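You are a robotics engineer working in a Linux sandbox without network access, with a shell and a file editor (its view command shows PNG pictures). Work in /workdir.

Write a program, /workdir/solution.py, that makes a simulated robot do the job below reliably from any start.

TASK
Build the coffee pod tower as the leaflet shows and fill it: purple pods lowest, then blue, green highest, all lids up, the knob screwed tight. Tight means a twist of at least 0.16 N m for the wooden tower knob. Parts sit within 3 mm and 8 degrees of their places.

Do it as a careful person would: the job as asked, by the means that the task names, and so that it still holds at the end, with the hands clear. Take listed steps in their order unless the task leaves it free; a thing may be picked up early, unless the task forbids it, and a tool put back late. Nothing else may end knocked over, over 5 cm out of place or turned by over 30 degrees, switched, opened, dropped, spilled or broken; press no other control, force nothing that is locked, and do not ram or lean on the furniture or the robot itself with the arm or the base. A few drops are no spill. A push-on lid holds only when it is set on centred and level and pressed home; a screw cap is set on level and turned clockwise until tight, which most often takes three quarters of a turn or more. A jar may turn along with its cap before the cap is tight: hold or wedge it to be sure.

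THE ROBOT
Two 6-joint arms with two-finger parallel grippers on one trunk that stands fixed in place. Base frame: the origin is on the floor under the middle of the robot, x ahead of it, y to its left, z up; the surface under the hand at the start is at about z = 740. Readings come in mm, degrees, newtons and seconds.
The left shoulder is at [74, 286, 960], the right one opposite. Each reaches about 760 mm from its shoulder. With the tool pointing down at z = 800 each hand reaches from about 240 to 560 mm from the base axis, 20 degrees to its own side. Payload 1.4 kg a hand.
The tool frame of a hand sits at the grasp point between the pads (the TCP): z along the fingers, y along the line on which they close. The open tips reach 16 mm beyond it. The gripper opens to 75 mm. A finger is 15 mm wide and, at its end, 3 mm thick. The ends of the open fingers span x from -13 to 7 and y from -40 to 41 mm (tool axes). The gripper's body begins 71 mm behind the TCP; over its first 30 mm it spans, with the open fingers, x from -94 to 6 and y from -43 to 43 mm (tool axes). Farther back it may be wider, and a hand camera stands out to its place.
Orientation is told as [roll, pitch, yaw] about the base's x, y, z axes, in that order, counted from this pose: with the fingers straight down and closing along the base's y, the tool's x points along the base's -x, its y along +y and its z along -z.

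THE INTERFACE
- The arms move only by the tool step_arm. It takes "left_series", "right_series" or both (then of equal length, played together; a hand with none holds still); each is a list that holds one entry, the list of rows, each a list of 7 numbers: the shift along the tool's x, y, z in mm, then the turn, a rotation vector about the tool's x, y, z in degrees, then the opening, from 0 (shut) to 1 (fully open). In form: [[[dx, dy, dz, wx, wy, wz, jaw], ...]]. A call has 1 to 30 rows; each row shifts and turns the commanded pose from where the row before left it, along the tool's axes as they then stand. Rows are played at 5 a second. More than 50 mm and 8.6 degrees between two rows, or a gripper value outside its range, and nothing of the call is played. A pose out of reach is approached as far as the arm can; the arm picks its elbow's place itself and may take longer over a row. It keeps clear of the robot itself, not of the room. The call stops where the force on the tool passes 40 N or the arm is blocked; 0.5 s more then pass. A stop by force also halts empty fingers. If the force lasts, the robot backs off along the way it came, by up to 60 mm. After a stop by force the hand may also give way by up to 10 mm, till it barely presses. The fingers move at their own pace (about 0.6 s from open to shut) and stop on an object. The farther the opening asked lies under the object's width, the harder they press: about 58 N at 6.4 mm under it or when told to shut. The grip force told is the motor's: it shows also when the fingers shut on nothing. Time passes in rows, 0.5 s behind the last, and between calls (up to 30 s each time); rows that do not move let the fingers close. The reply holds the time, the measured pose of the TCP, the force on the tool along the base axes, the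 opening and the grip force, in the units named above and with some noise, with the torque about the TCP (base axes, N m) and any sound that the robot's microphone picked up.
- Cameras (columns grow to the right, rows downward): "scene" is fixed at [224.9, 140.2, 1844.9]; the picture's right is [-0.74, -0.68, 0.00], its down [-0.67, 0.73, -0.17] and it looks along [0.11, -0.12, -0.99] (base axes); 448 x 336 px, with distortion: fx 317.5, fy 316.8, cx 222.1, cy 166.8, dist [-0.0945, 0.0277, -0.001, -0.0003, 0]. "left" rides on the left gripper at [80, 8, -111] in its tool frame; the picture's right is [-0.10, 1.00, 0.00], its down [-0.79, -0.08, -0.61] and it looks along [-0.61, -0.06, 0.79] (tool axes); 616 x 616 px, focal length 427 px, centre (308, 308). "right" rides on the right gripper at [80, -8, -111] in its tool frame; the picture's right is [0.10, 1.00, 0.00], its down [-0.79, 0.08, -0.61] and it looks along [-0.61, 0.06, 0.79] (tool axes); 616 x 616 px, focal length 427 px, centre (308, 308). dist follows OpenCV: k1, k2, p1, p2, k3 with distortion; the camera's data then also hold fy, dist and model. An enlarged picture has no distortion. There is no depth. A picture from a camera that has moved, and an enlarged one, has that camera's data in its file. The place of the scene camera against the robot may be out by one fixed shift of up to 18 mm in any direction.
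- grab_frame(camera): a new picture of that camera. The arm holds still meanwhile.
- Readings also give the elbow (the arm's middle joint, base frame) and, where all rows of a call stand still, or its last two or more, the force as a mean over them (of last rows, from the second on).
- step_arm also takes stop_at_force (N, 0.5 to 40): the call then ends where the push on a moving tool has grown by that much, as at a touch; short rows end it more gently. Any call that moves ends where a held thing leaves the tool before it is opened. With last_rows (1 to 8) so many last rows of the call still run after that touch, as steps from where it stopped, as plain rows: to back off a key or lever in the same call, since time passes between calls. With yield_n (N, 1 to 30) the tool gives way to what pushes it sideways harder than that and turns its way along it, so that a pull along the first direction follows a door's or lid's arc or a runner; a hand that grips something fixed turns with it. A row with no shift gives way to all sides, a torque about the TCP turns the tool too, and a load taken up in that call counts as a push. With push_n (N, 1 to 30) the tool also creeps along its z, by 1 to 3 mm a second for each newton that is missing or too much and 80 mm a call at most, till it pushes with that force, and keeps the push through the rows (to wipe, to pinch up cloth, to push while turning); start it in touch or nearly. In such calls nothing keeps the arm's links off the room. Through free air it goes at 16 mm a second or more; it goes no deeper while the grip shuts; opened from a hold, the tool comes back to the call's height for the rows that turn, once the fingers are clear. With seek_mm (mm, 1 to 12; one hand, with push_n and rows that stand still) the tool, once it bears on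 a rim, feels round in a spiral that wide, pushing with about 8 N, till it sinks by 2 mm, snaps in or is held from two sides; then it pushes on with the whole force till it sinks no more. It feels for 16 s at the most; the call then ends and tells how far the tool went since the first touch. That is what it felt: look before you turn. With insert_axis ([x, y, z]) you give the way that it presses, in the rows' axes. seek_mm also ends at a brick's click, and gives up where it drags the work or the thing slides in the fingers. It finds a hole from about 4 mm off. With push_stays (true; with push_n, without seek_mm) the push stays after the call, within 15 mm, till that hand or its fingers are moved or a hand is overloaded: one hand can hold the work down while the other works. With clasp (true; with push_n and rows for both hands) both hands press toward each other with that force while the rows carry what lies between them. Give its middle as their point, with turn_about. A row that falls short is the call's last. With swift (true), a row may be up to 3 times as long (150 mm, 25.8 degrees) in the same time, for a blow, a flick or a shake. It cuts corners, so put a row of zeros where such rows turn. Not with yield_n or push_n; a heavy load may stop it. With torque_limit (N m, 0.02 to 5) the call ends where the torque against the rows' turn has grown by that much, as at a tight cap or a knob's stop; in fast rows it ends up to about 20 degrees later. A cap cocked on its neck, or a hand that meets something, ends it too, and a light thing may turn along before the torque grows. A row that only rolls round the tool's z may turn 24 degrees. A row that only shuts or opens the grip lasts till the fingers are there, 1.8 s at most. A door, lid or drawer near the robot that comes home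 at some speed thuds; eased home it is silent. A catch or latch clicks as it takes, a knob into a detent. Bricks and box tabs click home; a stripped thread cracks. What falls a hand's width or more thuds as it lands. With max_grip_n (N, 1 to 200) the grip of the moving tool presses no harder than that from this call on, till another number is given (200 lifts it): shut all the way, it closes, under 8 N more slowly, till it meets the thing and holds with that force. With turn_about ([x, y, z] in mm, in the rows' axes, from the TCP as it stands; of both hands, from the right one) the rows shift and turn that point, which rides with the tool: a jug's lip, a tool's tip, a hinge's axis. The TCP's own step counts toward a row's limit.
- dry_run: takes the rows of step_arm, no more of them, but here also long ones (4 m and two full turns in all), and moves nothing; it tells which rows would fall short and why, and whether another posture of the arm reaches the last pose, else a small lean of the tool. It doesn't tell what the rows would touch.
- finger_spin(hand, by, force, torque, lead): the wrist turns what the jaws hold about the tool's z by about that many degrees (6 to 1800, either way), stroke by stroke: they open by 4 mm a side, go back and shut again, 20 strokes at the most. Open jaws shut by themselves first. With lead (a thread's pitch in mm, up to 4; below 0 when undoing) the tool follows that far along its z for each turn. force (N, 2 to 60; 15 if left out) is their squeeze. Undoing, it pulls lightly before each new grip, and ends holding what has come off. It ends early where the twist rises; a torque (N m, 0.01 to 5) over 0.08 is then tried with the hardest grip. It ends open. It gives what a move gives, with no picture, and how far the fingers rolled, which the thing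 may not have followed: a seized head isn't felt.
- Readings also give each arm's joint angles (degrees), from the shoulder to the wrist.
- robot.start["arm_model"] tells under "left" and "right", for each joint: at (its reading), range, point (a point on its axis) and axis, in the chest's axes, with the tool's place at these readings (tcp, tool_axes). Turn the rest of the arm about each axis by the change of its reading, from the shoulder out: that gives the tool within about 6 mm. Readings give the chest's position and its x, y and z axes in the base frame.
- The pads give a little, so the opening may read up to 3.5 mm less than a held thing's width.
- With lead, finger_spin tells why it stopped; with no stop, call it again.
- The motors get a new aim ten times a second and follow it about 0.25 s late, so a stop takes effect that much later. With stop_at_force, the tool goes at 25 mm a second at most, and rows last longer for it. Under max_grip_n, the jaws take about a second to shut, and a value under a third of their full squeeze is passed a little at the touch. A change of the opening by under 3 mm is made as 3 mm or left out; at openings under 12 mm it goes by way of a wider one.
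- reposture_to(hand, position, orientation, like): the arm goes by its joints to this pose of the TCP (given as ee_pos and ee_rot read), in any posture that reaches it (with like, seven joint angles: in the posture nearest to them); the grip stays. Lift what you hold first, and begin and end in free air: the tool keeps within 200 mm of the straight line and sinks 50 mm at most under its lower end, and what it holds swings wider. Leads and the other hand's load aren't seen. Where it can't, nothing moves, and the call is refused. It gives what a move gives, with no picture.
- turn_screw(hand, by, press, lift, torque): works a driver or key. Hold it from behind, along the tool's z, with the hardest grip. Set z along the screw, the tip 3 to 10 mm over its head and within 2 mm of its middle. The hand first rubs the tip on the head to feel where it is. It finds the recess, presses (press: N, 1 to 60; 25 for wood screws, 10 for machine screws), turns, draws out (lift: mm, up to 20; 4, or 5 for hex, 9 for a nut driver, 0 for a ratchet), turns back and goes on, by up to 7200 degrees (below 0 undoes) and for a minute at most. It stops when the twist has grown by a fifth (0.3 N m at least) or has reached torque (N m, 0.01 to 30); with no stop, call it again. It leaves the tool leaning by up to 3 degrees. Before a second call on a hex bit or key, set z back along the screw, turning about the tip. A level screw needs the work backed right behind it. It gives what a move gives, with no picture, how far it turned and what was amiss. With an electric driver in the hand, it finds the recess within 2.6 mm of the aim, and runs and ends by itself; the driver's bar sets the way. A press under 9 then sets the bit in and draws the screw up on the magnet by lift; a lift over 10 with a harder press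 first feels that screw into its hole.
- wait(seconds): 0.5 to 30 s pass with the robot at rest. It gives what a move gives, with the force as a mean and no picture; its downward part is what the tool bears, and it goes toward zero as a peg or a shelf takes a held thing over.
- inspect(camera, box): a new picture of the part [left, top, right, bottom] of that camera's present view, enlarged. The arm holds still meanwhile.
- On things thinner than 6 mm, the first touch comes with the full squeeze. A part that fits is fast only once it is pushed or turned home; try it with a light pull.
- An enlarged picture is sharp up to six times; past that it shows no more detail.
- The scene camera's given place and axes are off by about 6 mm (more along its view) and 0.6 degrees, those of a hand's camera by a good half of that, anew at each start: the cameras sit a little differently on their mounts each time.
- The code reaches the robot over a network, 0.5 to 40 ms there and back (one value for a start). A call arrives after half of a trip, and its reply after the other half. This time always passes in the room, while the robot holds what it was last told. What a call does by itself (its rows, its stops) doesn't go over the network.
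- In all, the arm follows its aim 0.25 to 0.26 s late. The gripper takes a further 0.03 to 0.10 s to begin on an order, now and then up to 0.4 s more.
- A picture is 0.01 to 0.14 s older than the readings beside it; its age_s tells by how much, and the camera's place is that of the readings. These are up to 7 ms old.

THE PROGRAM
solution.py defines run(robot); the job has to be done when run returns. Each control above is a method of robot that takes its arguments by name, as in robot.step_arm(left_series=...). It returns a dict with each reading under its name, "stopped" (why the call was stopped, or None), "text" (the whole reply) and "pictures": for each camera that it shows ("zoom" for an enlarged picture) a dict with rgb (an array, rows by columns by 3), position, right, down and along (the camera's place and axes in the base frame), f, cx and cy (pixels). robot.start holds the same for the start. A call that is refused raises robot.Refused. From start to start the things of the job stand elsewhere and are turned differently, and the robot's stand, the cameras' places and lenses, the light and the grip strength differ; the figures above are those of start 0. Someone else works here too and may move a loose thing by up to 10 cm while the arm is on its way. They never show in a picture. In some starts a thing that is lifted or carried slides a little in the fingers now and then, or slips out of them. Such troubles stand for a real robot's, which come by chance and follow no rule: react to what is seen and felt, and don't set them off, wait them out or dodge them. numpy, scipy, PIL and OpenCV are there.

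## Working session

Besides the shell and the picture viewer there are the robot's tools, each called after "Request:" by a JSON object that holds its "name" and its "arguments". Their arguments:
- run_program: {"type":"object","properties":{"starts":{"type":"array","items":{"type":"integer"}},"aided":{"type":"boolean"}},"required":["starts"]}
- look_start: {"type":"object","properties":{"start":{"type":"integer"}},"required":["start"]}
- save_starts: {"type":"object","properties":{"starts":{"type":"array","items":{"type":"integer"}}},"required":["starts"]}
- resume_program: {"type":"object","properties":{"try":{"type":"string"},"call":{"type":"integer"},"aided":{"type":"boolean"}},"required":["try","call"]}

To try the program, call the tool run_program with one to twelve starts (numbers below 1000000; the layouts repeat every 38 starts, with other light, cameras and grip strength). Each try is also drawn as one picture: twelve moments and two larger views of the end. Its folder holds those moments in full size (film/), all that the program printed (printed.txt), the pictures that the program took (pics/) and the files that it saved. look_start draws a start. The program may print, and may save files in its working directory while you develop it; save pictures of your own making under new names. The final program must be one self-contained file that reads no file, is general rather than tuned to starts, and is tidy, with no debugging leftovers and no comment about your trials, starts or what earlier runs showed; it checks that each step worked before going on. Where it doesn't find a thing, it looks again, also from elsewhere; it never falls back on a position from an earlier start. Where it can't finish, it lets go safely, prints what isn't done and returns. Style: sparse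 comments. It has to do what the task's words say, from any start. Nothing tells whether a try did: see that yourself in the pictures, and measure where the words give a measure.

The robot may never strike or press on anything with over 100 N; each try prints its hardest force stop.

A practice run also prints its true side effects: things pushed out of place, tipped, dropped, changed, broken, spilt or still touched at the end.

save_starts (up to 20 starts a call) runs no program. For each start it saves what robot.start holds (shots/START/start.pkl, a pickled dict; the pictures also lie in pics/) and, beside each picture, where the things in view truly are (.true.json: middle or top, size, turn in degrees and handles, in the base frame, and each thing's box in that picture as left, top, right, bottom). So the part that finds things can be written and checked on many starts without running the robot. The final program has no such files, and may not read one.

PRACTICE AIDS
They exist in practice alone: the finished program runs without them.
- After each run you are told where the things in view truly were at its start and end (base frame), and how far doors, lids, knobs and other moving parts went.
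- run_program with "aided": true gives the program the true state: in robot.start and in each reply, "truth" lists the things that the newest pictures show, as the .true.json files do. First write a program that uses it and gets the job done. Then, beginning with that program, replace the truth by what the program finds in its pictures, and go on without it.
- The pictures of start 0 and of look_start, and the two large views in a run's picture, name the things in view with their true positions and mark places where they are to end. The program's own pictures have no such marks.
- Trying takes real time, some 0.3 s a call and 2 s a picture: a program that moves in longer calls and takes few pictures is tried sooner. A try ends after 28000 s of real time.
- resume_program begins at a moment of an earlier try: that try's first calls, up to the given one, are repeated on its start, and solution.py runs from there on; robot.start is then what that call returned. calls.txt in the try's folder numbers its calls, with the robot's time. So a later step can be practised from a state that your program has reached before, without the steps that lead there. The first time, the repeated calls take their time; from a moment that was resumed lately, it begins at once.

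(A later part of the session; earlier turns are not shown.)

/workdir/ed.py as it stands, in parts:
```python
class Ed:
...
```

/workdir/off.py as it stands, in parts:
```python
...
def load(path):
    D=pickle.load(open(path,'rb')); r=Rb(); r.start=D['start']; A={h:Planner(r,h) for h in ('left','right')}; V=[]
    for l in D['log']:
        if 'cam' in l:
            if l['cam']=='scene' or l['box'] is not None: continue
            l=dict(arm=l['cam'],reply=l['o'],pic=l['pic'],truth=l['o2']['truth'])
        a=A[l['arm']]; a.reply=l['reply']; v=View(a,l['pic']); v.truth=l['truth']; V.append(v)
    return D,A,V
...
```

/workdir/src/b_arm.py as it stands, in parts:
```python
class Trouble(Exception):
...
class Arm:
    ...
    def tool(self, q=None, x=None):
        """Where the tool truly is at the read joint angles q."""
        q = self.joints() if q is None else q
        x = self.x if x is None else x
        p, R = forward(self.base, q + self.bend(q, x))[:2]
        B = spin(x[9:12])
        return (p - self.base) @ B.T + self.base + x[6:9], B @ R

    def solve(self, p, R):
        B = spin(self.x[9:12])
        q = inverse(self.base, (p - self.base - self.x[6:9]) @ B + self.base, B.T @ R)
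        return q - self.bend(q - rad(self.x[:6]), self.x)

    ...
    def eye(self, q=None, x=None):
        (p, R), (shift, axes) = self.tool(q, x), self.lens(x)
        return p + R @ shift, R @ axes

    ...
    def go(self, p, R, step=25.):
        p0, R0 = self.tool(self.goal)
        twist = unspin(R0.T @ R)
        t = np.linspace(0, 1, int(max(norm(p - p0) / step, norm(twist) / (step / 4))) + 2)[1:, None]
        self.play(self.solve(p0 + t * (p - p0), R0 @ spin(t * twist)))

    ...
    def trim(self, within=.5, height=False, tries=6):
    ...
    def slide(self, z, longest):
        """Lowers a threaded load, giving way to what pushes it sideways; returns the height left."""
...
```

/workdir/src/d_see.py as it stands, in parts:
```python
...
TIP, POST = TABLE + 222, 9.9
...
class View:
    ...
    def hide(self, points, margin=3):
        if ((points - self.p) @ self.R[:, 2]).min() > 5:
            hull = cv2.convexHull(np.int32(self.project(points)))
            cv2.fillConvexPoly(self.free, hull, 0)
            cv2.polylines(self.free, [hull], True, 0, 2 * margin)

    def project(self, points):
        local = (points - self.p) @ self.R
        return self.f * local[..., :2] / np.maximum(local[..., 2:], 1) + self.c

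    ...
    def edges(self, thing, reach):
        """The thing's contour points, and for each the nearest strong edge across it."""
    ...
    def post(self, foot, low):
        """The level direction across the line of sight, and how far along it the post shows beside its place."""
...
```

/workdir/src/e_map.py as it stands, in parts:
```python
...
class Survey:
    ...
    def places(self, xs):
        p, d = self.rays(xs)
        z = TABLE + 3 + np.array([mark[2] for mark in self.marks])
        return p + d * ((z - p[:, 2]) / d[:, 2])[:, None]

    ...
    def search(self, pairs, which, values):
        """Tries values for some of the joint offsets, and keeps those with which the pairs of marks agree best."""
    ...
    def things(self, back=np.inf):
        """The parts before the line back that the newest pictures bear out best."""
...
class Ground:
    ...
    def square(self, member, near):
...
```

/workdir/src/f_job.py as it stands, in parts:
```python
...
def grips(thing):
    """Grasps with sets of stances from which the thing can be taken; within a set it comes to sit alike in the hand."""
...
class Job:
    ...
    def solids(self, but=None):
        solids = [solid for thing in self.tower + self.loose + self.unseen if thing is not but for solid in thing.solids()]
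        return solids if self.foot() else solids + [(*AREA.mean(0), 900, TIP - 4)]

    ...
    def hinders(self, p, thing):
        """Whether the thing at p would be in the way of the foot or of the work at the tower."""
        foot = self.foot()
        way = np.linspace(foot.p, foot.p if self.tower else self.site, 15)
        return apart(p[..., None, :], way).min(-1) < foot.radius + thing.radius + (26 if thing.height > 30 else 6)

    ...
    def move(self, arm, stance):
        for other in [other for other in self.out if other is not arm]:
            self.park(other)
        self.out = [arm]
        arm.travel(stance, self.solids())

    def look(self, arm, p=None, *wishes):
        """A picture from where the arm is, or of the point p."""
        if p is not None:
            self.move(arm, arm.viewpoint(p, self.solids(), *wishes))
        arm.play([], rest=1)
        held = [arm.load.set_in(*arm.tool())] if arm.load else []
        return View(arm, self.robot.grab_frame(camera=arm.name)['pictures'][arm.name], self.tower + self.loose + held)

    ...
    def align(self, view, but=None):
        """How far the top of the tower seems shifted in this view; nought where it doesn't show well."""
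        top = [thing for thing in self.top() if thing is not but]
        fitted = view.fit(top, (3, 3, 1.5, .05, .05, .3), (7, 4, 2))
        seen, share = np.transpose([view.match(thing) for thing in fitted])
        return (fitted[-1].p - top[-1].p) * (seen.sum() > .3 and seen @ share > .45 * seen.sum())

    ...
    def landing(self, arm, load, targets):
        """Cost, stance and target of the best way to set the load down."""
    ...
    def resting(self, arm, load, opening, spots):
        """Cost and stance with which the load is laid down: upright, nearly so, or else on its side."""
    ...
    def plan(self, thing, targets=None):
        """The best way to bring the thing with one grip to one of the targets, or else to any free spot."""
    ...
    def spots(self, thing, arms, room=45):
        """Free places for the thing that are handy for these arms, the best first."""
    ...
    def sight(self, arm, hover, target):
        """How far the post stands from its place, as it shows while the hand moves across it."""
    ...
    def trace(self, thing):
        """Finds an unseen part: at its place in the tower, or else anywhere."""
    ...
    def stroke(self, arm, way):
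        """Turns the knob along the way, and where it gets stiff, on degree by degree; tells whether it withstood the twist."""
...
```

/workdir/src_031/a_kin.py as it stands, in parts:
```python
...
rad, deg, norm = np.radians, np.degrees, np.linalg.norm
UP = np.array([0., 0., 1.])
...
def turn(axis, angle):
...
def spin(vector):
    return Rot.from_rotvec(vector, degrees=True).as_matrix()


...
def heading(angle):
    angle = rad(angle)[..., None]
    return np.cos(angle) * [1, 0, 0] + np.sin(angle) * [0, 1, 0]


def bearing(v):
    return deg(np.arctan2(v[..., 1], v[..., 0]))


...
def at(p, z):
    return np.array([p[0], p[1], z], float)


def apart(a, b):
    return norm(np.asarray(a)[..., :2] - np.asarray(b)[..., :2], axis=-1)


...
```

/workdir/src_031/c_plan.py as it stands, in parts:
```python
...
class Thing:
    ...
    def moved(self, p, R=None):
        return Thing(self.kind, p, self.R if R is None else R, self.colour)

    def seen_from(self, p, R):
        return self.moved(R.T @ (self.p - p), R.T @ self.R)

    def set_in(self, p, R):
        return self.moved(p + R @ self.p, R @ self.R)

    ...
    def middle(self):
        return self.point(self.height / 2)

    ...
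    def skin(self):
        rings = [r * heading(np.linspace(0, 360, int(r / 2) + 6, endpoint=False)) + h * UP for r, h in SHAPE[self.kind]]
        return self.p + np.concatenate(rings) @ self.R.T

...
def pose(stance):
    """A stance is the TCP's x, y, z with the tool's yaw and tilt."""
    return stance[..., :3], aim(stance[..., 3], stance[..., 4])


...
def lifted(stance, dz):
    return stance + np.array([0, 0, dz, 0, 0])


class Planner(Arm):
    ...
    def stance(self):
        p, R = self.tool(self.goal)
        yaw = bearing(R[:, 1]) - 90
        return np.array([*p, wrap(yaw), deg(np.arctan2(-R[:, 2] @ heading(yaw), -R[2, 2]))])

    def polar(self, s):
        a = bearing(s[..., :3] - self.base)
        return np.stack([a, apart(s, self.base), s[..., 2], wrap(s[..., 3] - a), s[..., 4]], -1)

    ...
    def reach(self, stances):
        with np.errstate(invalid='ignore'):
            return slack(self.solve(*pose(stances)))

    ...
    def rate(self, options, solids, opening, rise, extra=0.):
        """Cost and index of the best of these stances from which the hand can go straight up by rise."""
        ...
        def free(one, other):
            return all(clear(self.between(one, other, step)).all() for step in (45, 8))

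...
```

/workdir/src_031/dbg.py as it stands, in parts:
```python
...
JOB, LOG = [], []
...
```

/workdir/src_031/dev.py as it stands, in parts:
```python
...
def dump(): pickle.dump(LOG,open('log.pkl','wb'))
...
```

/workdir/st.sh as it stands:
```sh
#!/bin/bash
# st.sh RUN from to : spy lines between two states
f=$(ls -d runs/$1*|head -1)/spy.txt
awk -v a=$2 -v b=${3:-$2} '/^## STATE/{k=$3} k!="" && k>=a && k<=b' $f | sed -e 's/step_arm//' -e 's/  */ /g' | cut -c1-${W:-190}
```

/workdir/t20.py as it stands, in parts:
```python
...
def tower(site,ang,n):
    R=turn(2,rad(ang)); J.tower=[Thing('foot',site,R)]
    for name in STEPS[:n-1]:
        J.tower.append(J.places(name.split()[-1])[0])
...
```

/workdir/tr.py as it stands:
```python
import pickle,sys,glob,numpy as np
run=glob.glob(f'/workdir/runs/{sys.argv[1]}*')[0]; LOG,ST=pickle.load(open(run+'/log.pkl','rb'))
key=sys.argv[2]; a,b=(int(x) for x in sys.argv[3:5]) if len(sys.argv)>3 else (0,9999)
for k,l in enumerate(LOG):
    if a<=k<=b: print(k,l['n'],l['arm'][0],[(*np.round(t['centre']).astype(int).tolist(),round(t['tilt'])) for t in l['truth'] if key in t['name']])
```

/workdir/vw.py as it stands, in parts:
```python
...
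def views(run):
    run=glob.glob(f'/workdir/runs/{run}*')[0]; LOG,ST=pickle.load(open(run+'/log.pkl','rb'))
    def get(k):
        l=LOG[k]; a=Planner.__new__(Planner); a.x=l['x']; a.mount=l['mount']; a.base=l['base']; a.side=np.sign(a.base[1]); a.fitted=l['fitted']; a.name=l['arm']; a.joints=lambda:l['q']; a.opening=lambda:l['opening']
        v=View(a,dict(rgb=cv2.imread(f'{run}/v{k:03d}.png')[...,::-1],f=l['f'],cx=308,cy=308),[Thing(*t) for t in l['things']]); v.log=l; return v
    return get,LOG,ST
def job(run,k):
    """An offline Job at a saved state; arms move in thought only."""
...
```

```bash
cd /workdir && for r in 032_start9 032_start11 032_start13 031_start3; do grep torque_limit runs/$r/spy.txt | sed -E 's/.*rows [0-9]+ \[ *([-0-9.]+) +([-0-9.]+) +([-0-9.]+).*F \[[^,]*, [^,]*, ([^]]*)\].*/\3:\4/' | tr '\n' ' '; echo; done; ./st.sh 032_start7 61 | sed -n '/^1888/,/^1917/p' | cut -c1-170
```

```text
4.7:0.2 -0.4:0.2 4.9:1.1 2.9:1.5 -0.1:-0.3 2.3:-0.8 0.2:-0.2 2.5:4.3 4.9:-0.6 2.9:0.6 2.5:0.9 0.6:1.5 2.5:0.0 0.7:0.6 2.6:0.0 0.4:-0.5 1.1:2.1 0.5:-0.5 0.8:-0.4 -0.4:0.5 
6.:3.8 6.3:3.9 1.3:0.3 5.:-0.2 3.5:1.7 5.5:0.2 3.2:1.3 5.6:0.8 4.9:4.5 5.8:3.7 5.8:1.5 5.4:2.7 5.6:-0.1 5.4:4.2 5.8:2.8 6.:2.1 5.5:5.2 5.3:0.4 5.9:0.3 0.7:-0.3 
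-3.4:-2.8 -0.5:0.1 -5.3:-4.2 -2.5:1.7 -5.6:0.0 -3.2:-0.7 -3.:-0.7 -3.:2.3 -2.3:1.9 -5.3:-3.1 -3.3:0.2 -5.1:0.5 -5.7:-2.3 -3.2:1.1 -2.8:-4.6 -5.3:-1.1 -0.8:0.6 -3.2:-0.2 0.:0.8 -0.4:2.6 
3.1:0.5 -0.6:0.8 -1.:0.2 -3.4:-0.5 -1.:0.6 -0.5:-0.1 1.2:-0.6 -1.:-0.3 -1.1:0.7 -3.2:-1.7 -0.9:-0.5 -3.5:-0.8 1.6:0.8 -0.9:0.1 -1.4:-1.6 -3.8:-1.8 -3.9:-3.3 -1.5:1.6 -1.7:-0.2 
1888 l rows 30 [ -7.4 -2.2 -15.4 20.9 -1.1 118.2] jaw 0.00 {'torque_limit': 0.2} t 2038.2 F [-0.6, -1.0, -4.5] T 0.05 open 33.4 54.5 p [421.7 144.6 972.6] 
## < stroke False
1889 l rows 2 [0. 0. 0. 0. 0. 0.] jaw 0.67 t 2039.3 F [-0.3, 0.2, -0.2] T 0.01 open 50.4 0.1 p [422.6 142. 988.1] 
1890 l rows 16 [ 4.1 2.1 -5.6 -20.9 1.1 -118.2] jaw 0.67 t 2043.0 F [-0.6, 0.6, -0.7] T -0.02 open 50.4 0.1 p [420.9 143.4 993.8] 
1891 l rows 1 [-0.2 0.8 0. -0.1 0.1 -0.1] jaw 0.67 t 2043.7 F [0.8, -0.1, 1.0] T 0.02 open 50.4 0.1 p [420.8 143.5 993.3] 
1892 l rows 1 [-0.2 0.7 0. -0.1 0.1 -0.1] jaw 0.67 t 2044.4 F [-0.5, -0.2, 0.7] T -0.02 open 50.4 0.1 p [421.2 144.9 993.4] 
1893 l rows 1 [0. 0. 0. 0. 0. 0.] jaw 0.67 t 2045.1 F [-0.1, -0.5, -1.0] T -0.05 open 50.4 0.1 p [421.3 144.9 993.4] 
1894 grab_frame l rows 0 jaw 0.00 {'camera': 'left'}
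## view 180 [-23.3 392.4 975.3 59.9 -10. ]
## < align [-0. 0. 0.]
## follow <knob [419.4 146.1 951.4] lean 0.6 yaw 88.6> moved [-2.8 2.9 -0.4] seen 1.00 share 0.79
## > sink ([422.9 143.8 970.6], R)
1895 l rows 2 [-0.4 -3.3 9.2 -0.1 0. 0. ] jaw 0.67 t 2046.3 F [-0.2, -0.5, 0.8] T -0.02 open 50.4 0.1 p [423.4 143.8 988.4] 
1896 l rows 1 [ 0.7 -0.1 3.9 -0. 0. 0. ] jaw 0.67 t 2047.0 F [-0.5, -0.7, 1.5] T 0.0 open 50.4 0.0 p [423.9 144.1 984.5] 
1897 l rows 1 [ 1.4 -0. 5.4 -0.1 0.2 0.1] jaw 0.67 t 2047.7 F [0.9, 0.5, 0.8] T 0.0 open 50.4 0.1 p [423.5 143.7 976.8] 
1898 l rows 1 [ 0.6 0.1 2.4 -0.1 0.1 0.1] jaw 0.67 t 2048.5 F [-6.0, 2.6, -2.1] T 0.01 open 50.4 0.0 p [423.5 144.2 974.7] 
1899 l rows 1 [ 0.7 -0.1 2.4 -0. -0.1 0. ] jaw 0.67 t 2049.2 F [2.3, 0.1, 1.5] T -0.01 open 50.4 0.0 p [423.4 144.1 972.9] 
1900 l rows 1 [ 0.6 -0.1 2.4 0. -0. 0. ] jaw 0.67 t 2050.0 F [0.3, 0.1, 0.6] T -0.01 open 50.4 0.1 p [422.8 143.4 970.5] 
## < sink -0.07
1901 l rows 2 [0. 0. 0. 0. 0. 0.] jaw 0.00 {'max_grip_n': 200} t 2051.1 F [-1.3, -0.1, 0.0] T 0.0 open 33.5 54.7 p [421. 145.2 969.9] 
1902 l rows 2 [0. 0. 0. 0. 0. 0.] jaw 0.00 {'max_grip_n': 200} t 2052.0 F [-0.3, 1.3, 0.7] T -0.03 open 33.5 54.6 p [421. 145.2 969.9] 
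## > stroke (left, [[423. 143.8 969.6 32.6 -10. ]
 [423. 143.7 969.6 28.6 -10. ]
 [423. 143.7 969.6 24.6 -10. ]
 [423.1 143.6 969.6 20.6 -10. ]
 [423.1 143.5 969.6 16.6 -10. ]
 [423.1 143.5 969.6 12.6 -10. ]
 [423.1 143.4 969.6 8.6 -10. ]
 [423.1 143.3 969.6 4.6 -10. ]
 [423.1 143.3 969.6 0.6 -10. ]
 [423.1 143.2 969.6 -3.4 -10. ]
 [423.1 143.1 969.6 -7.4 -10. ]
 [423.1 143.1 969.6 -11.4 -10. ]
 [423.1 143. 969.6 -15.4 -10. ]
 [423.1 142.9 969.6 -19.4 -10. ]
 [423. 142.9 969.6 -23.4 -10. ]
 [423. 142.8 969.6 -27.4 -10. ]
 [423. 142.7 969.6 -31.4 -10. ]
 [422.9 142.7 969.6 -35.4 -10. ]
 [422.9 142.6 969.6 -39.4 -10. ]
 [422.9 142.6 969.6 -43.4 -10. ]
 [422.8 142.5 969.6 -47.4 -10. ]
 [422.8 142.5 969.6 -51.4 -10. ]
 [422.7 142.4 969.6 -55.4 -10. ]
 [422.6 142.4 969.6 -59.4 -10. ]
 [422.6 142.4 969.6 -63.4 -10. ]
 [422.5 142.3 969.6 -67.4 -10. ]
 [422.5 142.3 969.6 -71.4 -10. ]
 [422.4 142.3 969.6 -75.4 -10. ]
 [422.3 142.3 969.6 -79.4 -10. ]
 [422.3 142.3 969.6 -83.4 -10. ]])
1903 l rows 30 [ -8.2 -1.8 -19.4 20.9 -1.1 118.2] jaw 0.00 {'torque_limit': 0.2} t 2058.6 F [3.7, -1.0, -8.4] T 0.06 open 33.5 54.8 p [425.6 146.7 972.1] 
## < stroke False
1904 l rows 2 [0. 0. 0. 0. 0. 0.] jaw 0.67 t 2059.7 F [-0.3, 0.4, -0.7] T 0.06 open 49.7 0.0 p [425. 143.3 984.8] 
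1905 l rows 16 [ 4.4 1.9 -5.7 -20.9 1.1 -118.2] jaw 0.67 t 2063.4 F [2.2, -2.2, 2.0] T -0.06 open 49.7 0.2 p [424.6 141. 993.9] 
1906 l rows 1 [-0.1 1.9 0. 0. -0. -0.1] jaw 0.67 t 2064.2 F [0.4, -0.3, 0.1] T 0.0 open 49.7 0.0 p [423.6 143.1 993.3] 
1907 l rows 1 [ 0.1 0.6 -0. 0.1 -0.1 -0. ] jaw 0.67 t 2064.9 F [1.3, -0.6, 0.6] T 0.0 open 49.7 0.0 p [423.3 143.5 992.9] 
1908 l rows 1 [0. 0. 0. 0. 0. 0.] jaw 0.67 t 2065.6 F [0.8, -0.5, 1.0] T 0.0 open 49.7 0.1 p [423.2 143.4 992.8] 
1909 grab_frame l rows 0 jaw 0.00 {'camera': 'left'}
## view 181 [-23.3 395. 974.7 59.9 -10. ]
## < align [-0. 0. -0.]
## follow <knob [419. 144.9 955.2] lean 1.4 yaw 88.6> moved [-3.1 1.6 3.8] seen 1.00 share 0.34
## > sink ([422.9 143.8 970.6], R)
1910 l rows 2 [ 1.5 0.1 8.7 0.2 -0.2 -0. ] jaw 0.67 t 2066.8 F [-3.0, 0.4, -2.7] T 0.0 open 49.7 0.0 p [422.5 144.4 983.7] 
1911 l rows 1 [ 0.9 -0.4 5.1 0.2 -0.2 0. ] jaw 0.67 t 2067.5 F [2.3, -1.2, 0.7] T 0.04 open 49.7 0.0 p [422.9 143.8 979.9] 
1912 l rows 1 [ 0.6 -0.1 3.6 -0. 0. 0. ] jaw 0.67 t 2068.2 F [1.3, -1.3, 0.1] T 0.02 open 49.7 0.1 p [422.4 143.7 975.7] 
1913 l rows 1 [ 0.2 -0.2 2.5 0. -0. 0. ] jaw 0.67 t 2068.9 F [-2.7, 0.5, -0.1] T 0.01 open 49.7 0.2 p [423.4 144.2 973.1] 
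1914 l rows 1 [ 0.7 -0. 2.4 -0. -0. 0. ] jaw 0.67 t 2069.6 F [1.0, -1.5, 0.3] T -0.01 open 49.7 0.0 p [422.5 143.6 970.7] 
## < sink 0.04
1915 l rows 2 [0. 0. 0. 0. 0. 0.] jaw 0.00 {'max_grip_n': 200} t 2070.7 F [1.3, -1.3, 1.2] T 0.03 open 33.8 55.0 p [420.5 145.9 970.7] 
1916 l rows 2 [0. 0. 0. 0. 0. 0.] jaw 0.00 {'max_grip_n': 200} t 2071.7 F [2.2, -0.6, 0.5] T -0.02 open 33.8 54.6 p [420.5 145.9 970.6] 
## > stroke (left, [[423. 143.8 969.6 32.6 -10. ]
 [423. 143.7 969.6 28.6 -10. ]
 [423. 143.7 969.6 24.6 -10. ]
 [423.1 143.6 969.6 20.6 -10. ]
 [423.1 143.5 969.6 16.6 -10. ]
 [423.1 143.5 969.6 12.6 -10. ]
 [423.1 143.4 969.6 8.6 -10. ]
 [423.1 143.3 969.6 4.6 -10. ]
 [423.1 143.3 969.6 0.6 -10. ]
 [423.1 143.2 969.6 -3.4 -10. ]
 [423.1 143.1 969.6 -7.4 -10. ]
 [423.1 143.1 969.6 -11.4 -10. ]
 [423.1 143. 969.6 -15.4 -10. ]
 [423.1 142.9 969.6 -19.4 -10. ]
 [423. 142.9 969.6 -23.4 -10. ]
 [423. 142.8 969.6 -27.4 -10. ]
 [423. 142.7 969.6 -31.4 -10. ]
 [422.9 142.7 969.6 -35.4 -10. ]
 [422.9 142.6 969.6 -39.4 -10. ]
 [422.9 142.6 969.6 -43.4 -10. ]
 [422.8 142.5 969.6 -47.4 -10. ]
 [422.8 142.5 969.6 -51.4 -10. ]
 [422.7 142.4 969.6 -55.4 -10. ]
 [422.6 142.4 969.6 -59.4 -10. ]
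 [422.6 142.4 969.6 -63.4 -10. ]
 [422.5 142.3 969.6 -67.4 -10. ]
 [422.5 142.3 969.6 -71.4 -10. ]
 [422.4 142.3 969.6 -75.4 -10. ]
 [422.3 142.3 969.6 -79.4 -10. ]
 [422.3 142.3 969.6 -83.4 -10. ]])
1917 l rows 30 [ -8.7 -2.1 -16.6 20.9 -1.3 118.2] jaw 0.00 {'torque_limit': 0.2} t 2078.2 F [-1.5, 1.4, -8.4] T 0.03 open 33.5 55.4 p [425.1 151.6 971.9] 
```

```bash
cd /workdir && cp -r src src_032 && cat ed.py && python - <<'E'
from ed import Ed
r=Ed('d_see')
r('''        """The level direction across the line of sight, and how far along it the post shows beside its place."""
        across = np.cross(UP, foot.p - self.p) / apart(foot.p, self.p)
        offsets, heights = np.arange(-26, 26.1, .2), np.arange(max(low + 6, TIP - 110), TIP - 33)
        uv = self.project(at(foot.p, 0) + offsets[:, None] * across + heights[:, None, None] * UP)
''','''        """The level direction across the line of sight, and how well the post shows at each step aside from its place."""
        across = np.cross(UP, foot.p - self.p) / apart(foot.p, self.p)
        heights = np.arange(max(low + 6, TIP - 110), TIP - 33)
        uv = self.project(at(foot.p, 0) + ASIDE[:, None] * across + heights[:, None, None] * UP)
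''')
r('''        offsets, sides = offsets[:-3] + .3, np.abs(across @ foot.R)
''','''        sides = np.abs(across @ foot.R)
''')
r('''        pairs = np.array([[np.interp(offsets + s * half, offsets, edges, 0, 0) for s in (-1, 1)] for half in halves])
        scores = (pairs.min(1) + .3 * pairs.max(1)).max(0) / 1.3
        if scores.max() < 1.5 * np.median(edges[free.any(0)]):
            raise Trouble('the post does not show')
        return across, offsets[scores.argmax()]
''','''        pairs = np.array([[np.interp(ASIDE + s * half, ASIDE[:-3] + .3, edges, 0, 0) for s in (-1, 1)] for half in halves])
        plain = np.median(edges[free.any(0)]) if free.any() else 1.
        return across, (pairs.min(1) + .3 * pairs.max(1)).max(0) / 1.3 / plain
''')
r('''ROUND = heading(np.arange(0, 360, 5))
''','''ROUND, ASIDE = heading(np.arange(0, 360, 5)), np.arange(-26, 26.1, .2)
''')
E
cat > t3.py <<'E'
from vw import *
import re
D=[]
for run in sorted(glob.glob('runs/03[12]_start*')):
    run=os.path.basename(run); get,LOG,ST=views(run); cur=None
    for line in open(f'runs/{run}/spy.txt'):
        if line.startswith('## STATE'): st=ST[int(line.split()[2])]
        if line.startswith('## > sight'): cur=[]; z=float(re.search(r'<\w+ \[([^\]]*)\]',line).group(1).split()[2]); kind=re.search(r'<(\w+)',line).group(1)
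        elif cur is not None and line.startswith('## view'): cur.append(int(line.split()[2]))
        elif cur is not None and (line.startswith('## < sight') or line.startswith('## ! sight')):
            if len(cur)==3:
                foot=Thing(*st['tower'][0]); out=[]
                for d in ((0,0,0),(40,10,0),(-10,-45,0)):
                    lines=[]
                    for k in cur:
                        v=get(k); v.hide(v.things[-1].skin()); lines.append(v.post(foot.moved(foot.p+d),z))
                    out.append(lines)
                D.append((run,cur,kind,z,line.strip(),out))
            cur=None
pickle.dump(D,open('view/sight.pkl','wb')); print(len(D))
E
OMP_NUM_THREADS=1 python t3.py
```

```text
class Ed:
    def __init__(s,f): s.f=f'/workdir/src/{f}.py'; s.s=open(s.f).read()
    def __call__(s,a,b,n=1):
        assert s.s.count(a)==n,(a,s.s.count(a)); s.s=s.s.replace(a,b); open(s.f,'w').write(s.s)
65
```

```bash
cd /workdir && cat > t4.py <<'E'
from vw import *
D=pickle.load(open('view/sight.pkl','rb'))
def crossing(lines):
    across, scores = map(np.array, zip(*lines))
    shifts = np.mgrid[-12:12.1:.5, -12:12.1:.5].reshape(2, -1).T
    near = scores * (np.abs((shifts @ across.T[:2])[..., None] - ASIDE) < 1.2)
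    k = np.argmax(np.log(near.max(2) + .1).sum(1) - norm(shifts, axis=1) / 30)
    offsets = ASIDE[near[k].argmax(1)]
    shift = np.linalg.solve(across.T @ across + .005 * np.eye(3), across.T @ offsets)
    return near[k].max(1), offsets, shift, scores.max(1)
for run,cur,kind,z,line,out in D:
    s,o,sh,m=crossing(out[0]); print(run[2:],cur[0],kind[:2],int(z),s,o,'=' if np.allclose(s,m) else m,sh[:2],line[10:30],'| fake',*[np.sort(crossing(l)[0]).round(1) for l in out[1:]])
E
OMP_NUM_THREADS=1 python t4.py
```

```text
1_start3 49 ti 756 [2.7  2.41 2.45] [-0.6 -0.8 -0. ] = [-0.36 -0.42]  [-0.1 -0.1  0. ] | fake [1.  1.2 1.6] [1.1 1.4 1.5]
1_start3 74 sl 778 [4.55 3.53 1.87] [-0.8  0.8  1. ] = [-1.4  -0.75]  [-1.6 -0.5  0. ] | fake [1.  1.1 2.6] [0.2 0.9 1.2]
1_start3 81 ti 818 [3.1  3.05 3.1 ] [-2.6 -0.8 -1.4] = [-2.02 -1.94]  [-2.  -1.7  0. ] | fake [1.5 1.7 2.4] [1.  1.2 1.2]
1_start3 106 sl 840 [2.6  2.2  1.81] [ 0.4  0.8 -0. ] = [-0.55  0.05]  [-0.3  0.1  0. ] | fake [1.1 1.3 1.3] [0.  0.  0.5]
1_start3 113 ti 880 [2.14 2.11 2.01] [ 0.8 -0.2  0.8] = [1.28 0.23]  [1.5 0.3 0. ] | fake [1.3 1.8 1.9] [1.1 1.1 1.3]
1_start3 135 sl 902 [2.35 2.91 1.74] [0.4 1.4 1.4] = [-1.53 -0.34]  [-1.7 -0.3  0. ] | fake [1.3 1.3 1.4] [0.  0.1 0.4]
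1_start4 47 ti 756 [3.96 4.16 4.94] [2.  0.2 1.4] = [2.35 1.09]  [2.4 1.3 0. ] | fake [1.4 1.6 1.9] [1.4 1.6 1.8]
1_start4 72 sl 778 [3.24 3.11 2.31] [-1.4  0.8  0.4] = [-1.51 -1.47]  [-1.6 -1.4  0. ] | fake [1.  1.4 1.8] [0.3 0.5 1.2]
1_start4 79 ti 818 [3.52 3.29 3.54] [-0.   0.4  1.2] = [-0.48  0.61]  [-0.5  1.1  0. ] | fake [1.4 1.6 2.4] [1.4 1.5 1.6]
1_start4 101 sl 840 [1.99 1.87 1.89] [-1.2  0.4  0.8] = [-1.18 -1.02]  [-1.3 -0.6  0. ] | fake [1.1 1.2 1.4] [0.3 0.5 1.4]
1_start4 108 ti 880 [3.14 2.15 2.2 ] [-1.2 -0.6 -0. ] = [-0.77 -0.58]  [-0.8 -0.2  0. ] | fake [1.6 1.8 2.7] [1.2 1.4 1.5]
1_start4 133 sl 902 [3.54 3.6  3.41] [-0.4 -1.6 -0. ] = [ 0.51 -1.18]  [ 0.8 -0.7  0. ] | fake [1.  1.3 1.4] [1.5 1.7 1.7]
1_start7 45 ti 756 [3.01 2.6  2.91] [-0.2  0.4  1. ] = [-0.81  0.32]  [-0.6  0.8  0. ] | fake [1.5 1.5 1.6] [1.1 1.2 1.6]
1_start7 69 sl 778 [2.75 3.37 1.99] [-0.2  0.2 -0.6] = [-0.44 -0.08]  [-0.6 -0.4  0. ] | fake [1.  1.2 1.3] [1.1 1.2 1.2]
1_start7 96 sl 778 [2.6  3.24 2.69] [-0.  -0.2  1. ] = [0.13 0.36]  [-0.1  0.7  0. ] | fake [1.1 1.3 1.5] [1.  1.  1.8]
1_start7 103 ti 818 [2.67 3.19 2.53] [-2.2 -1.  -1.2] = [-1.96  0.81]  [-1.9  0.8  0. ] | fake [1.1 1.1 1.2] [1.  1.1 3.1]
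1_start8 75 ti 756 [4.16 4.9  2.76] [-0.6 -0.4  0.8] = [-0.25 -0.14]  [-0.2  0.3  0. ] | fake [1.3 1.8 4. ] [1.1 1.3 1.8]
1_start8 102 sl 778 [2.15 3.12 2.35] [-0.8 -0.4 -0.2] = [-0.46 -0.41]  [-0.6 -0.1  0. ] | fake [1.2 1.4 1.5] [1.1 1.3 1.4]
1_start8 109 ti 818 [3.38 2.92 2.25] [-0.4 -0.4  0.4] = [-0.07 -0.1 ]  [0.1 0.  0. ] | fake [1.  1.3 1.6] [1.  1.2 1.8]
1_start8 134 sl 840 [2.4  3.94 1.77] [ 0.4 -0.2  0.2] = [0.6  0.02]  [0.6 0.1 0. ] | fake [1.3 1.5 2. ] [1.1 1.2 1.5]
1_start8 141 ti 880 [2.56 2.33 1.8 ] [-0.2 -0.   1.2] = [-0.35  0.34]  [-0.6  0.7  0. ] | fake [1.6 1.7 2.3] [1.1 1.3 1.5]
1_start8 168 sl 902 [2.81 2.98 2.55] [-1.2  0.2  0.8] = [-1.15  0.26]  [-1.2  0.7  0. ] | fake [1.4 1.7 2.6] [1.  1.2 1.5]
2_start10 47 ti 756 [3.43 3.49 3.58] [-0.6 -1.2 -0.2] = [ 0.79 -0.57]  [ 0.7 -0.2  0. ] | fake [1.6 1.6 1.8] [1.  1.2 1.5]
2_start10 75 sl 778 [2.51 2.64 2.55] [ 0.6 -0.6  0.2] = [ 0.97 -0.32]  [ 1.2 -0.3  0. ] | fake [0.9 1.1 2.4] [1.1 1.1 1.4]
2_start10 84 sl 778 [2.33 3.89 2.88] [-1.   2.8  0.8] = [-1.29  3.29]  [-1.3  3.3  0. ] | fake [1.1 1.3 1.6] [1.1 1.5 1.9]
2_start10 91 ti 818 [2.73 3.13 2.93] [-1.   1.8  1. ] = [-1.1   3.22]  [-0.8  3.3  0. ] | fake [1.1 1.2 1.2] [1.3 1.3 1.3]
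2_start10 119 sl 840 [2.55 2.27 2.21] [-0.2  0.4  1. ] = [-0.27  0.66]  [-0.3  0.9  0. ] | fake [1.2 1.3 1.4] [1.  1.3 2.2]
2_start10 126 sl 840 [2.77 2.29 2.48] [-0.6  0.6  1.2] = [-0.27  1.18]  [0.1 1.5 0. ] | fake [1.  1.2 1.2] [1.2 1.7 1.8]
2_start10 133 ti 880 [2.35 2.33 2.29] [-0.4 -0.2  1.2] [2.35 2.33 2.33] [-0.27  0.27]  [-0.5  0.9  0. ] | fake [1.3 1.5 1.8] [1.1 1.2 1.3]
2_start11 51 ti 756 [4.14 3.09 3.26] [-1.  -0.8 -0.2] = [-0.72 -0.1 ]  [-0.5  0.3  0. ] | fake [1.  1.1 1.2] [1.1 1.4 2. ]
2_start11 76 sl 778 [3.53 5.17 8.86] [-0.2 -1.6 -0.4] = [1.43 0.59]  [1.4 0.8 0. ] | fake [1.1 1.2 1.5] [0. 0. 0.]
2_start11 83 ti 818 [3.16 2.75 3.57] [-0.2  1.4  1.6] [3.16 2.75 3.63] [-1.97  0.94]  [-2.   1.3  0. ] | fake [1.8 2.1 2.5] [1.  1.2 1.3]
2_start11 105 sl 840 [2.79 2.4  3.01] [-2.4 -0.6  0.2] = [-0.31 -1.98]  [-0.9 -1.8  0. ] | fake [1.1 1.2 2. ] [0.  0.  0.4]
2_start11 112 ti 880 [2.45 2.08 2.28] [-1.   1.   1.6] [2.45 2.08 2.3 ] [-2.3  1. ]  [-2.   1.6  0. ] | fake [1.3 1.6 2.3] [1.1 1.1 1.5]
2_start11 137 sl 902 [3.17 2.95 2.67] [-1.2 -0.  -0. ] = [-1.09  0.23]  [-0.9  0.5  0. ] | fake [1.3 1.3 1.7] [1.  1.3 1.6]
2_start11 146 sl 902 [3.18 2.69 2.56] [-1.2  0.6  0.6] = [-1.25  0.89]  [-1.2  1.2  0. ] | fake [1.2 1.4 1.8] [1.1 1.3 1.7]
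2_start12 51 ti 756 [3.18 2.97 2.05] [-0.2 -0.4 -0.6] [3.18 2.97 2.31] [ 0.4  -0.29]  Trouble('the post i | fake [1.2 1.2 3.5] [1.  1.  2.1]
2_start13 49 ti 756 [3.35 2.26 3.98] [-2.  -0.8 -0.4] = [-1.4  -1.21]  [-1.4 -0.7  0. ] | fake [1.4 1.5 1.6] [0.9 1.1 1.4]
2_start13 75 sl 778 [3.04 7.72 3.89] [-2.8 -0.4 -1.6] = [-0.1  -2.94]  [ 0.  -2.8  0. ] | fake [1.1 1.2 1.5] [0. 0. 0.]
2_start13 82 ti 818 [3.49 3.8  2.6 ] [-2.  -1.2 -1.2] = [-0.62 -1.72]  [-0.7 -1.6  0. ] | fake [1.4 1.7 1.8] [1.  1.1 1.2]
2_start13 107 sl 840 [2.85 2.01 2.38] [-3.   0.2 -0.4] = [-1.1  -3.23]  [-1.3 -3.   0. ] | fake [1.1 1.3 1.8] [0.  0.  0.4]
2_start13 114 ti 880 [2.04 2.24 2.27] [0.4 0.6 0.2] = [-0.16  0.44]  [-0.4  0.3  0. ] | fake [1.3 1.7 2.5] [1.  1.1 1.3]
2_start13 139 sl 902 [4.54 3.46 2.24] [-0.8 -0.4  0.2] [4.54 3.46 2.28] [ 0.11 -0.51]  [-0.4 -0.3  0. ] | fake [1.2 1.4 2. ] [0.  0.  0.2]
2_start13 146 sl 902 [2.98 3.04 2.47] [-0.8  0.6 -0.2] = [-1.16  0.55]  [-1.4  0.6  0. ] | fake [1.1 1.4 1.9] [1.3 1.5 1.8]
2_start7 41 ti 756 [2.68 3.91 2.68] [-1.  -0.6 -0.6] = [-0.84 -0.33]  [-1.  -0.2  0. ] | fake [1.1 1.2 1.8] [1.  1.4 1.5]
2_start7 63 sl 778 [2.26 2.27 2.18] [0.8 1.4 1.6] = [0.05 1.53]  [-0.   1.8  0. ] | fake [1.2 1.5 1.7] [0.8 1.1 1.9]
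2_start7 70 sl 778 [3.3  2.51 2.33] [-1.   0.2  0.6] = [-0.68  0.83]  [-0.4  1.   0. ] | fake [1.1 1.3 1.4] [0.9 1.2 1.7]
2_start7 77 sl 778 [2.43 2.78 2.05] [0.4 1.  1.8] = [-0.69  1.16]  [-0.7  1.5  0. ] | fake [1.1 1.2 1.3] [0.8 1.1 1.5]
2_start7 84 ti 818 [2.93 2.3  2.5 ] [-0.   0.4  1.2] = [0.12 0.74]  [0.4 1.  0. ] | fake [1.2 1.2 1.2] [0.9 1.2 1.5]
2_start7 91 ti 818 [2.52 3.38 2.5 ] [2.2 0.6 1.4] = [0.88 2.24]  [0.9 2.1 0. ] | fake [1.1 1.2 3.5] [1.  1.1 1.7]
2_start7 113 sl 840 [1.89 2.22 1.97] [ 0.4 -0.   1. ] = [0.58 0.35]  [0.8 0.5 0. ] | fake [1.3 1.3 1.7] [1.2 1.3 1.9]
2_start7 120 sl 840 [2.05 2.59 2.36] [-2.   1.2 -0. ] = [-1.98  2.11]  [-1.9  2.2  0. ] | fake [1.1 1.2 1.3] [0.9 1.3 2. ]
2_start7 127 ti 880 [2.06 2.52 2.05] [-0.   1.   0.4] = [-0.88  0.97]  [-1.1  1.   0. ] | fake [1.  1.7 2.1] [0.9 1.5 1.7]
2_start7 152 sl 902 [2.45 2.01 2.36] [2.  1.4 2.8] = [0.61 2.37]  [0.6 2.5 0. ] | fake [1.3 1.3 1.8] [1.2 1.5 1.6]
2_start9 47 ti 756 [3.9  2.64 4.09] [-0.6 -0.2  1.2] = [-0.49  0.13]  [-0.6  0.8  0. ] | fake [1.5 1.6 2. ] [1.1 1.2 1.2]
2_start9 72 sl 778 [3.71 4.15 2.94] [-0.  -0.2  1. ] = [0.33 0.21]  [0.7 0.6 0. ] | fake [1.1 1.4 1.9] [0.9 1.1 1.6]
2_start9 81 sl 778 [2.8  2.99 2.54] [-0.6  1.4  1.2] = [-0.43  1.95]  [-0.1  2.2  0. ] | fake [1.1 1.2 1.4] [1.  1.1 1.7]
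2_start9 88 ti 818 [2.82 2.87 2.53] [-0.4 -0.2  0.6] = [-0.23 -0.05]  [-0.1  0.4  0. ] | fake [1.2 1.5 1.8] [1.2 1.3 1.4]
2_start9 113 sl 840 [2.62 2.99 2.8 ] [0.6 1.4 1.2] = [-1.86 -0.76]  [-1.7 -0.4  0. ] | fake [1.1 1.1 1.1] [0. 0. 0.]
2_start9 120 sl 840 [2.53 2.81 2.67] [2.  2.4 1.6] = [-2.07  0.72]  [-1.9  0.6  0. ] | fake [1.  1.1 1.6] [0. 0. 0.]
2_start9 127 sl 840 [2.09 2.68 2.27] [2.  2.4 2.2] = [-2.21  0.88]  [-2.  1.  0.] | fake [1.  1.1 1.8] [0. 0. 0.]
2_start9 134 sl 840 [2.05 2.66 2.37] [2.2 2.6 2.4] = [-2.4   0.99]  [-2.3  0.9  0. ] | fake [1.  1.1 1.8] [0. 0. 0.]
2_start9 141 sl 840 [2.53 2.44 2.59] [1.6 3.  3.4] = [-3.24  0.44]  [-3.4  0.6  0. ] | fake [1.  1.  1.8] [0.  0.  2.4]
2_start9 148 ti 880 [2.68 1.98 2.37] [-0.   0.8  1.6] = [-1.06  0.79]  [-1.1  1.2  0. ] | fake [1.7 1.8 2.1] [1.3 1.5 1.6]
2_start9 173 sl 902 [2.56 2.98 2.25] [-0.2 -0.2  0.4] = [0.03 0.02]  [0.  0.4 0. ] | fake [1.3 1.4 1.6] [0.9 1.3 1.6]
```

```bash
cd /workdir && python - <<'E'
from ed import Ed
r=Ed('f_job')
r("49.6, (0, -10, -20, -30, -40))","49.6, (0, -10, -20, -30, -40, -46, -52))")
r("19.1, (-20, -30, -40))","19.1, (-20, -30, -40, -46, -52))")
r("24.8, (0, -10, -20))","24.8, (0, -10, -20, -30, -40))")
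r("33.8, (0, -10, -20, -30))","33.8, (0, -10, -20, -30, -40, -46))")
r('''# How a load may have sunk''','''# Outward shifts, sideways shifts and twists that ease a part over the post's taper, and tips that free it where it jams.
NUDGES = [(-1.7, 0, 0), (1.7, 0, 0), (0, 0, 4), (0, 0, -4), (0, 1.4, 0), (0, -1.4, 0)]
TIPS = [(0, 0, 0), (2, 0, 0), (0, 2, 0), (-2, 0, 0), (0, -2, 0)]
# How a load may have sunk''')
r('''

class Job:
''','''

def crossing(lines):
    """The shift of the post that several views bear out together, leaning toward the last one."""
    across, scores = map(np.array, zip(*lines))
    shifts = np.mgrid[-12:12.1:.5, -12:12.1:.5].reshape(2, -1).T
    near = scores * (np.abs((shifts @ across.T[:2])[..., None] - ASIDE) < 1.2)
    near = near[np.argmax(np.log(near.max(2) + .1).sum(1) - norm(shifts, axis=1) / 30)]
    if near.max(1).min() < 1.5 or np.median(near.max(1) / scores.max(1)) < .9:
        raise Trouble('the post is not where it was')
    offsets = ASIDE[near.argmax(1)]
    shift = np.linalg.solve(across.T @ across + .005 * np.eye(3), across.T @ offsets)
    return shift + .6 * across[-1] * (offsets[-1] - across[-1] @ shift)


class Job:
''')
r('''            self.doubt = True
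            lines.append(view.post(self.tower[0], target.p[2]))
            self.doubt = False
        if not loads:
            self.doubt = True
            raise''','''            lines.append(view.post(self.tower[0], target.p[2]))
        self.doubt = True
        if not loads:
            raise''')
r('''        across, offsets = map(np.array, zip(*lines))
        shift = np.linalg.solve(across.T @ across + .005 * np.eye(3), across.T @ offsets)
        if norm(shift) > 12 or np.abs(across @ shift - offsets).max() > 2:
            self.doubt = True
            raise Trouble('the post is not where it was')
        return shift + .6 * across[-1] * (offsets[-1] - across[-1] @ shift)
''','''        return crossing(lines)
''')
r('''        """Works the tier over the post's taper,''','''        """Works the load over the post's taper,''')
r('''        moves = cycle([(-1.7, 0, 0), (1.7, 0, 0), (0, 0, 4), (0, 0, -4), (0, 1.4, 0), (0, -1.4, 0)])
''','''        moves = cycle(move for move in NUDGES if arm.load.kind == 'tier' or not move[2])
''')
r('''        raise Trouble('the tier does not go onto the square of the post')
''','''        raise Trouble(f'the {arm.load} does not go onto the square of the post')

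    def thread(self, arm, z, longest):
        """Slides the load down the post; where it jams, backs off and tips it another way."""
        R = arm.tool(arm.goal)[1]
        for tip in [None] + TIPS:
            if tip:
                p, axes = arm.tool(arm.goal)
                arm.go(p + (axes - spin(tip) @ R) @ arm.load.p + 8 * UP, spin(tip) @ R, 8)
            if arm.slide(z, longest) < 10:
                return
        raise Trouble(f'the {arm.load} sticks on the post')
''')
r('''        if kind == 'tier':
            self.square(arm, p, R, p[2] + entry - 20)
        if kind in ('tier', 'sleeve', 'washer'):
            if arm.slide(p[2] - .5 + (kind == 'sleeve') * max(entry - 96, 0), 15 if kind == 'tier' else 6) > 10:
                raise Trouble(f'the {target} sticks on the post')
''','''        if kind in ('tier', 'sleeve'):
            self.square(arm, p, R, p[2] + entry - 20)
        if kind in ('tier', 'sleeve', 'washer'):
            self.thread(arm, p[2] - .5 + (kind == 'sleeve') * max(entry - 96, 0), 6 if kind == 'washer' else 12)
''')
r('''            arm.trim(1)
            view = self.look(arm)
            shift = self.align(view, knob)''','''            arm.trim(1.2, True, 4)
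            view = self.look(arm)
            shift = self.align(view, knob)''')
r('''self.stroke(arm, lifted(way[1:], -1))''','''self.stroke(arm, lifted(way[1:], arm.stance()[2] - way[0, 2] - 2))''')
r=Ed('dbg')
r("'square', 'hunt'","'square', 'thread', 'hunt'")
r("; trace(View, 'post', False)","")
E
cat > t1.py <<'E'
from vw import *
J=job('032_start12',5)
arm=[a for a in J.arms if a.load][0]
thing=arm.load.set_in(*arm.tool(arm.goal))
print(J.ground.trays, J.ground.room(np.array([383,432.,743])))
points = J.ground.points[::1, ::1].reshape(-1, 3).copy()
radius=74
free = np.min([apart(points, other.middle()) - other.radius for other in J.loose + J.tower], 0) - radius
room=J.ground.room(points)-radius
m=np.minimum(free,room)*~J.hinders(points,thing); k=np.argsort(-m)[:5]; print(points[k],free[k],room[k])
E
OMP_NUM_THREADS=1 python t1.py; python tr.py 032_start12 tier 45 50;  python tr.py 032_start12 foot 45 50
```

```text
[(array([478., -24.]), array([[ 1.  , -0.02],
       [ 0.02,  1.  ]])), (array([470., 528.]), array([[ 1.  , -0.02],
       [ 0.02,  1.  ]]))] 70.5329806250301
[[394. 452. 742.]
 [394. 448. 742.]
 [390. 452. 742.]
 [390. 448. 742.]
 [390. 456. 742.]] [12.88 12.69 13.52 16.68  9.59] [13.69 12.34  9.69  9.62  9.76]
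45 195 l [(557, 606, 755, 0), (561, 434, 755, 0), (389, 430, 755, 0)]
46 225 l [(557, 606, 755, 0), (561, 434, 755, 0), (389, 430, 755, 0)]
47 229 l [(557, 606, 755, 0), (561, 434, 755, 0), (389, 430, 755, 0)]
48 258 l [(557, 606, 755, 0), (561, 434, 755, 0), (389, 430, 755, 0)]
49 261 l [(557, 606, 755, 0), (561, 434, 755, 0), (389, 430, 755, 0)]
50 265 l [(557, 606, 755, 0), (561, 434, 755, 0), (389, 430, 755, 0)]
45 195 l [(510, 245, 851, 0)]
46 225 l [(412, 248, 851, 0)]
47 229 l [(412, 248, 851, 0)]
48 258 l [(412, 248, 851, 0)]
49 261 l [(412, 248, 851, 0)]
50 265 l [(412, 248, 851, 0)]
```

```bash
cd /workdir && python - <<'E'
from ed import Ed
r=Ed('f_job')
r('''self.ground.points[::3, ::3].reshape''','''self.ground.points[::2, ::2].reshape''')
r('''        cost = np.clip(room - free, 0, None) / 15 + np.clip(125 + room - apart(points, self.site), 0, None) / 25
''','''        margin = np.minimum(self.ground.room(points) - radius, free - 4)
        cost = np.clip([room - free, 125 + room - apart(points, self.site), 10 - margin], 0, None).T @ [1 / 15, 1 / 25, 1]
''')
r('''        good = (self.ground.room(points) > radius + 8) & (free > 14) & ~self.hinders(points, thing) & (apart(points, thing.middle()) > 40)
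''','''        good = (margin > 1) & ~self.hinders(points, thing) & (norm(points - thing.p, axis=1) > 40)
''')
r('''        for p in points[good][np.argsort(cost[good])]:
            if len(chosen) < 12 and all(apart(p, other.p) > 35 for other in chosen):
                chosen.append(Thing(thing.kind, p, turn(2, rad(bearing(thing.R[:, 0]))), thing.colour))
        return chosen
''','''        while good.any() and len(chosen) < 12:
            p = points[good][cost[good].argmin()]
            chosen.append(Thing(thing.kind, p, turn(2, rad(bearing(thing.R[:, 0]))), thing.colour))
            good &= apart(points, p) > 35
        return chosen
''')
E
cat > t1.py <<'E'
from vw import *
J=job('032_start10',51)
t=time.time(); th=[t for t in J.loose if t.kind=='sleeve'][0]; p=J.plan(th,J.places('sleeve')); print(p.cost,p.arm and p.arm.name,p.stance,time.time()-t)
J=job('032_start12',5)
arm=[a for a in J.arms if a.load][0]
L=arm.load.set_in(*arm.tool(arm.goal)); S=J.spots(L,[arm],110); print([s.p.round() for s in S]); print(J.resting(arm,arm.load,56,S))
E
OMP_NUM_THREADS=1 python t1.py; ./mk.sh src/dbg.py
```

```text
14.229503822367285 left [644.02 -23.48 779.08 -20.   -52.  ] 0.12103629112243652
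[array([394., 452., 744.]), array([562., 276., 740.]), array([562., 228., 740.])]
(np.float64(2.5605924691608264), array([364.96, 409.43, 767.17,  40.  , -40.  ]))
```

```bash
cd /workdir && cat > t1.py <<'E'
from vw import *
J=job('032_start10',51)
th=[t for t in J.loose if t.kind=='sleeve'][0]; T=J.places('sleeve')
for arm in J.arms:
  for grasp,o in grips(th):
    c,k=arm.rate(o,J.solids(th),36,50)
    if np.isfinite(c):
        load=th.seen_from(*pose(o[k])); l=J.landing(arm,load,T); print(arm.name,arm.polar(o[k]),c,arm.room(o[k:k+1],J.solids(th),36),l[0],arm.polar(l[1]), arm.reach(lifted(l[1],82)))
print(Planner.rear)
E
OMP_NUM_THREADS=1 python t1.py
```

```text
left [-28.91 667.96 779.47  -1.09 -46.  ] 8.628315885401923 [11.46] 6.749510052783519 [-22.94 392.23 938.48   2.94 -45.96] 60.67069934380998
left [-28.97 667.67 779.08   8.97 -52.  ] 8.074088609629893 [7.94] 6.155415212737393 [-22.94 391.89 938.08   2.94 -51.95] 57.218494247532156
right [ 25.07 645.5  779.47   4.93 -46.  ] 5.903924043222167 [23.63] inf [ 50.45 578.27 938.48 129.55 -45.92] -99.0
right [ 25.06 645.16 779.08   4.94 -52.  ] 7.4359273787087865 [7.94] 8.998416149812414 [ 50.6  572.28 938.08  19.4  -51.92] 33.6748946993116
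720.0
```

```bash
cd /workdir && grep -h '> take' runs/03[12]*/spy.txt | sed -E 's/.*plan\(([0-9.]+) [a-z]+ <([a-z]+ )?([a-z]+) .*/\3 \1/' | sort -k1,1 -k2,2n | awk '{a[$1]=a[$1]" "$2} END{for(k in a) print k, a[k]}' | cut -c1-900
```

```text
washer  4.3 4.3 4.6 4.7 5.7 6.5 8.2
tier  4.7 4.7 5.0 5.0 5.1 5.2 5.4 5.4 5.5 5.7 5.7 5.8 5.8 5.9 5.9 5.9 5.9 5.9 6.0 6.0 6.1 6.1 6.2 6.2 6.2 6.3 6.3 7.0
pod  3.3 3.5 3.5 3.5 3.7 3.7 3.8 3.8 3.8 3.8 3.9 3.9 4.0 4.0 4.0 4.0 4.1 4.1 4.1 4.2 4.2 4.3 4.3 4.3 4.3 4.6 4.6 4.6 4.6 4.7 4.8 4.8 4.9 5.0 5.0 5.0 5.0 5.0 5.1 5.1 5.2 5.3 5.3 5.4 5.4 5.4 5.5 5.5 5.5 5.6 5.6 5.6 5.6 5.7 5.7 5.7 5.7 5.7 5.7 5.8 5.8 5.8 5.8 5.8 5.8 5.9 5.9 6.0 6.0 6.0 6.0 6.1 6.1 6.1 6.1 6.2 6.3 6.3 6.3 6.4 6.4 6.4 6.5 6.5 6.6 6.6 6.7 6.7 6.8 6.8 6.9 7.0 7.0 7.0 7.1 7.1 7.1 7.3 7.4 7.5 7.5 7.5 7.6 7.6 7.6 7.7 7.7 7.8 7.9 7.9 8.0 8.1 8.5 8.6 8.6 8.9 9.1 9.2 9.2 9.3 9.4 9.7 10.3 10.6 11.1 12.5 13.4 16.7
knob  4.1 4.2 4.2 4.5 4.7 4.8 6.0 6.2
sleeve  3.7 3.9 4.0 4.6 4.9 4.9 4.9 4.9 5.0 5.1 5.2 5.2 5.6 5.7 6.3 6.3 6.4 6.4 6.5 6.5 6.5 6.7 6.9 6.9 7.0 7.0 7.2 7.4 7.5 7.6 7.6 7.7 7.7 7.8 7.9 7.9 8.1 8.2 8.3 8.5 8.9 9.3 9.9 10.8 11.4 11.9 12.4 12.7 12.8 13.2
```

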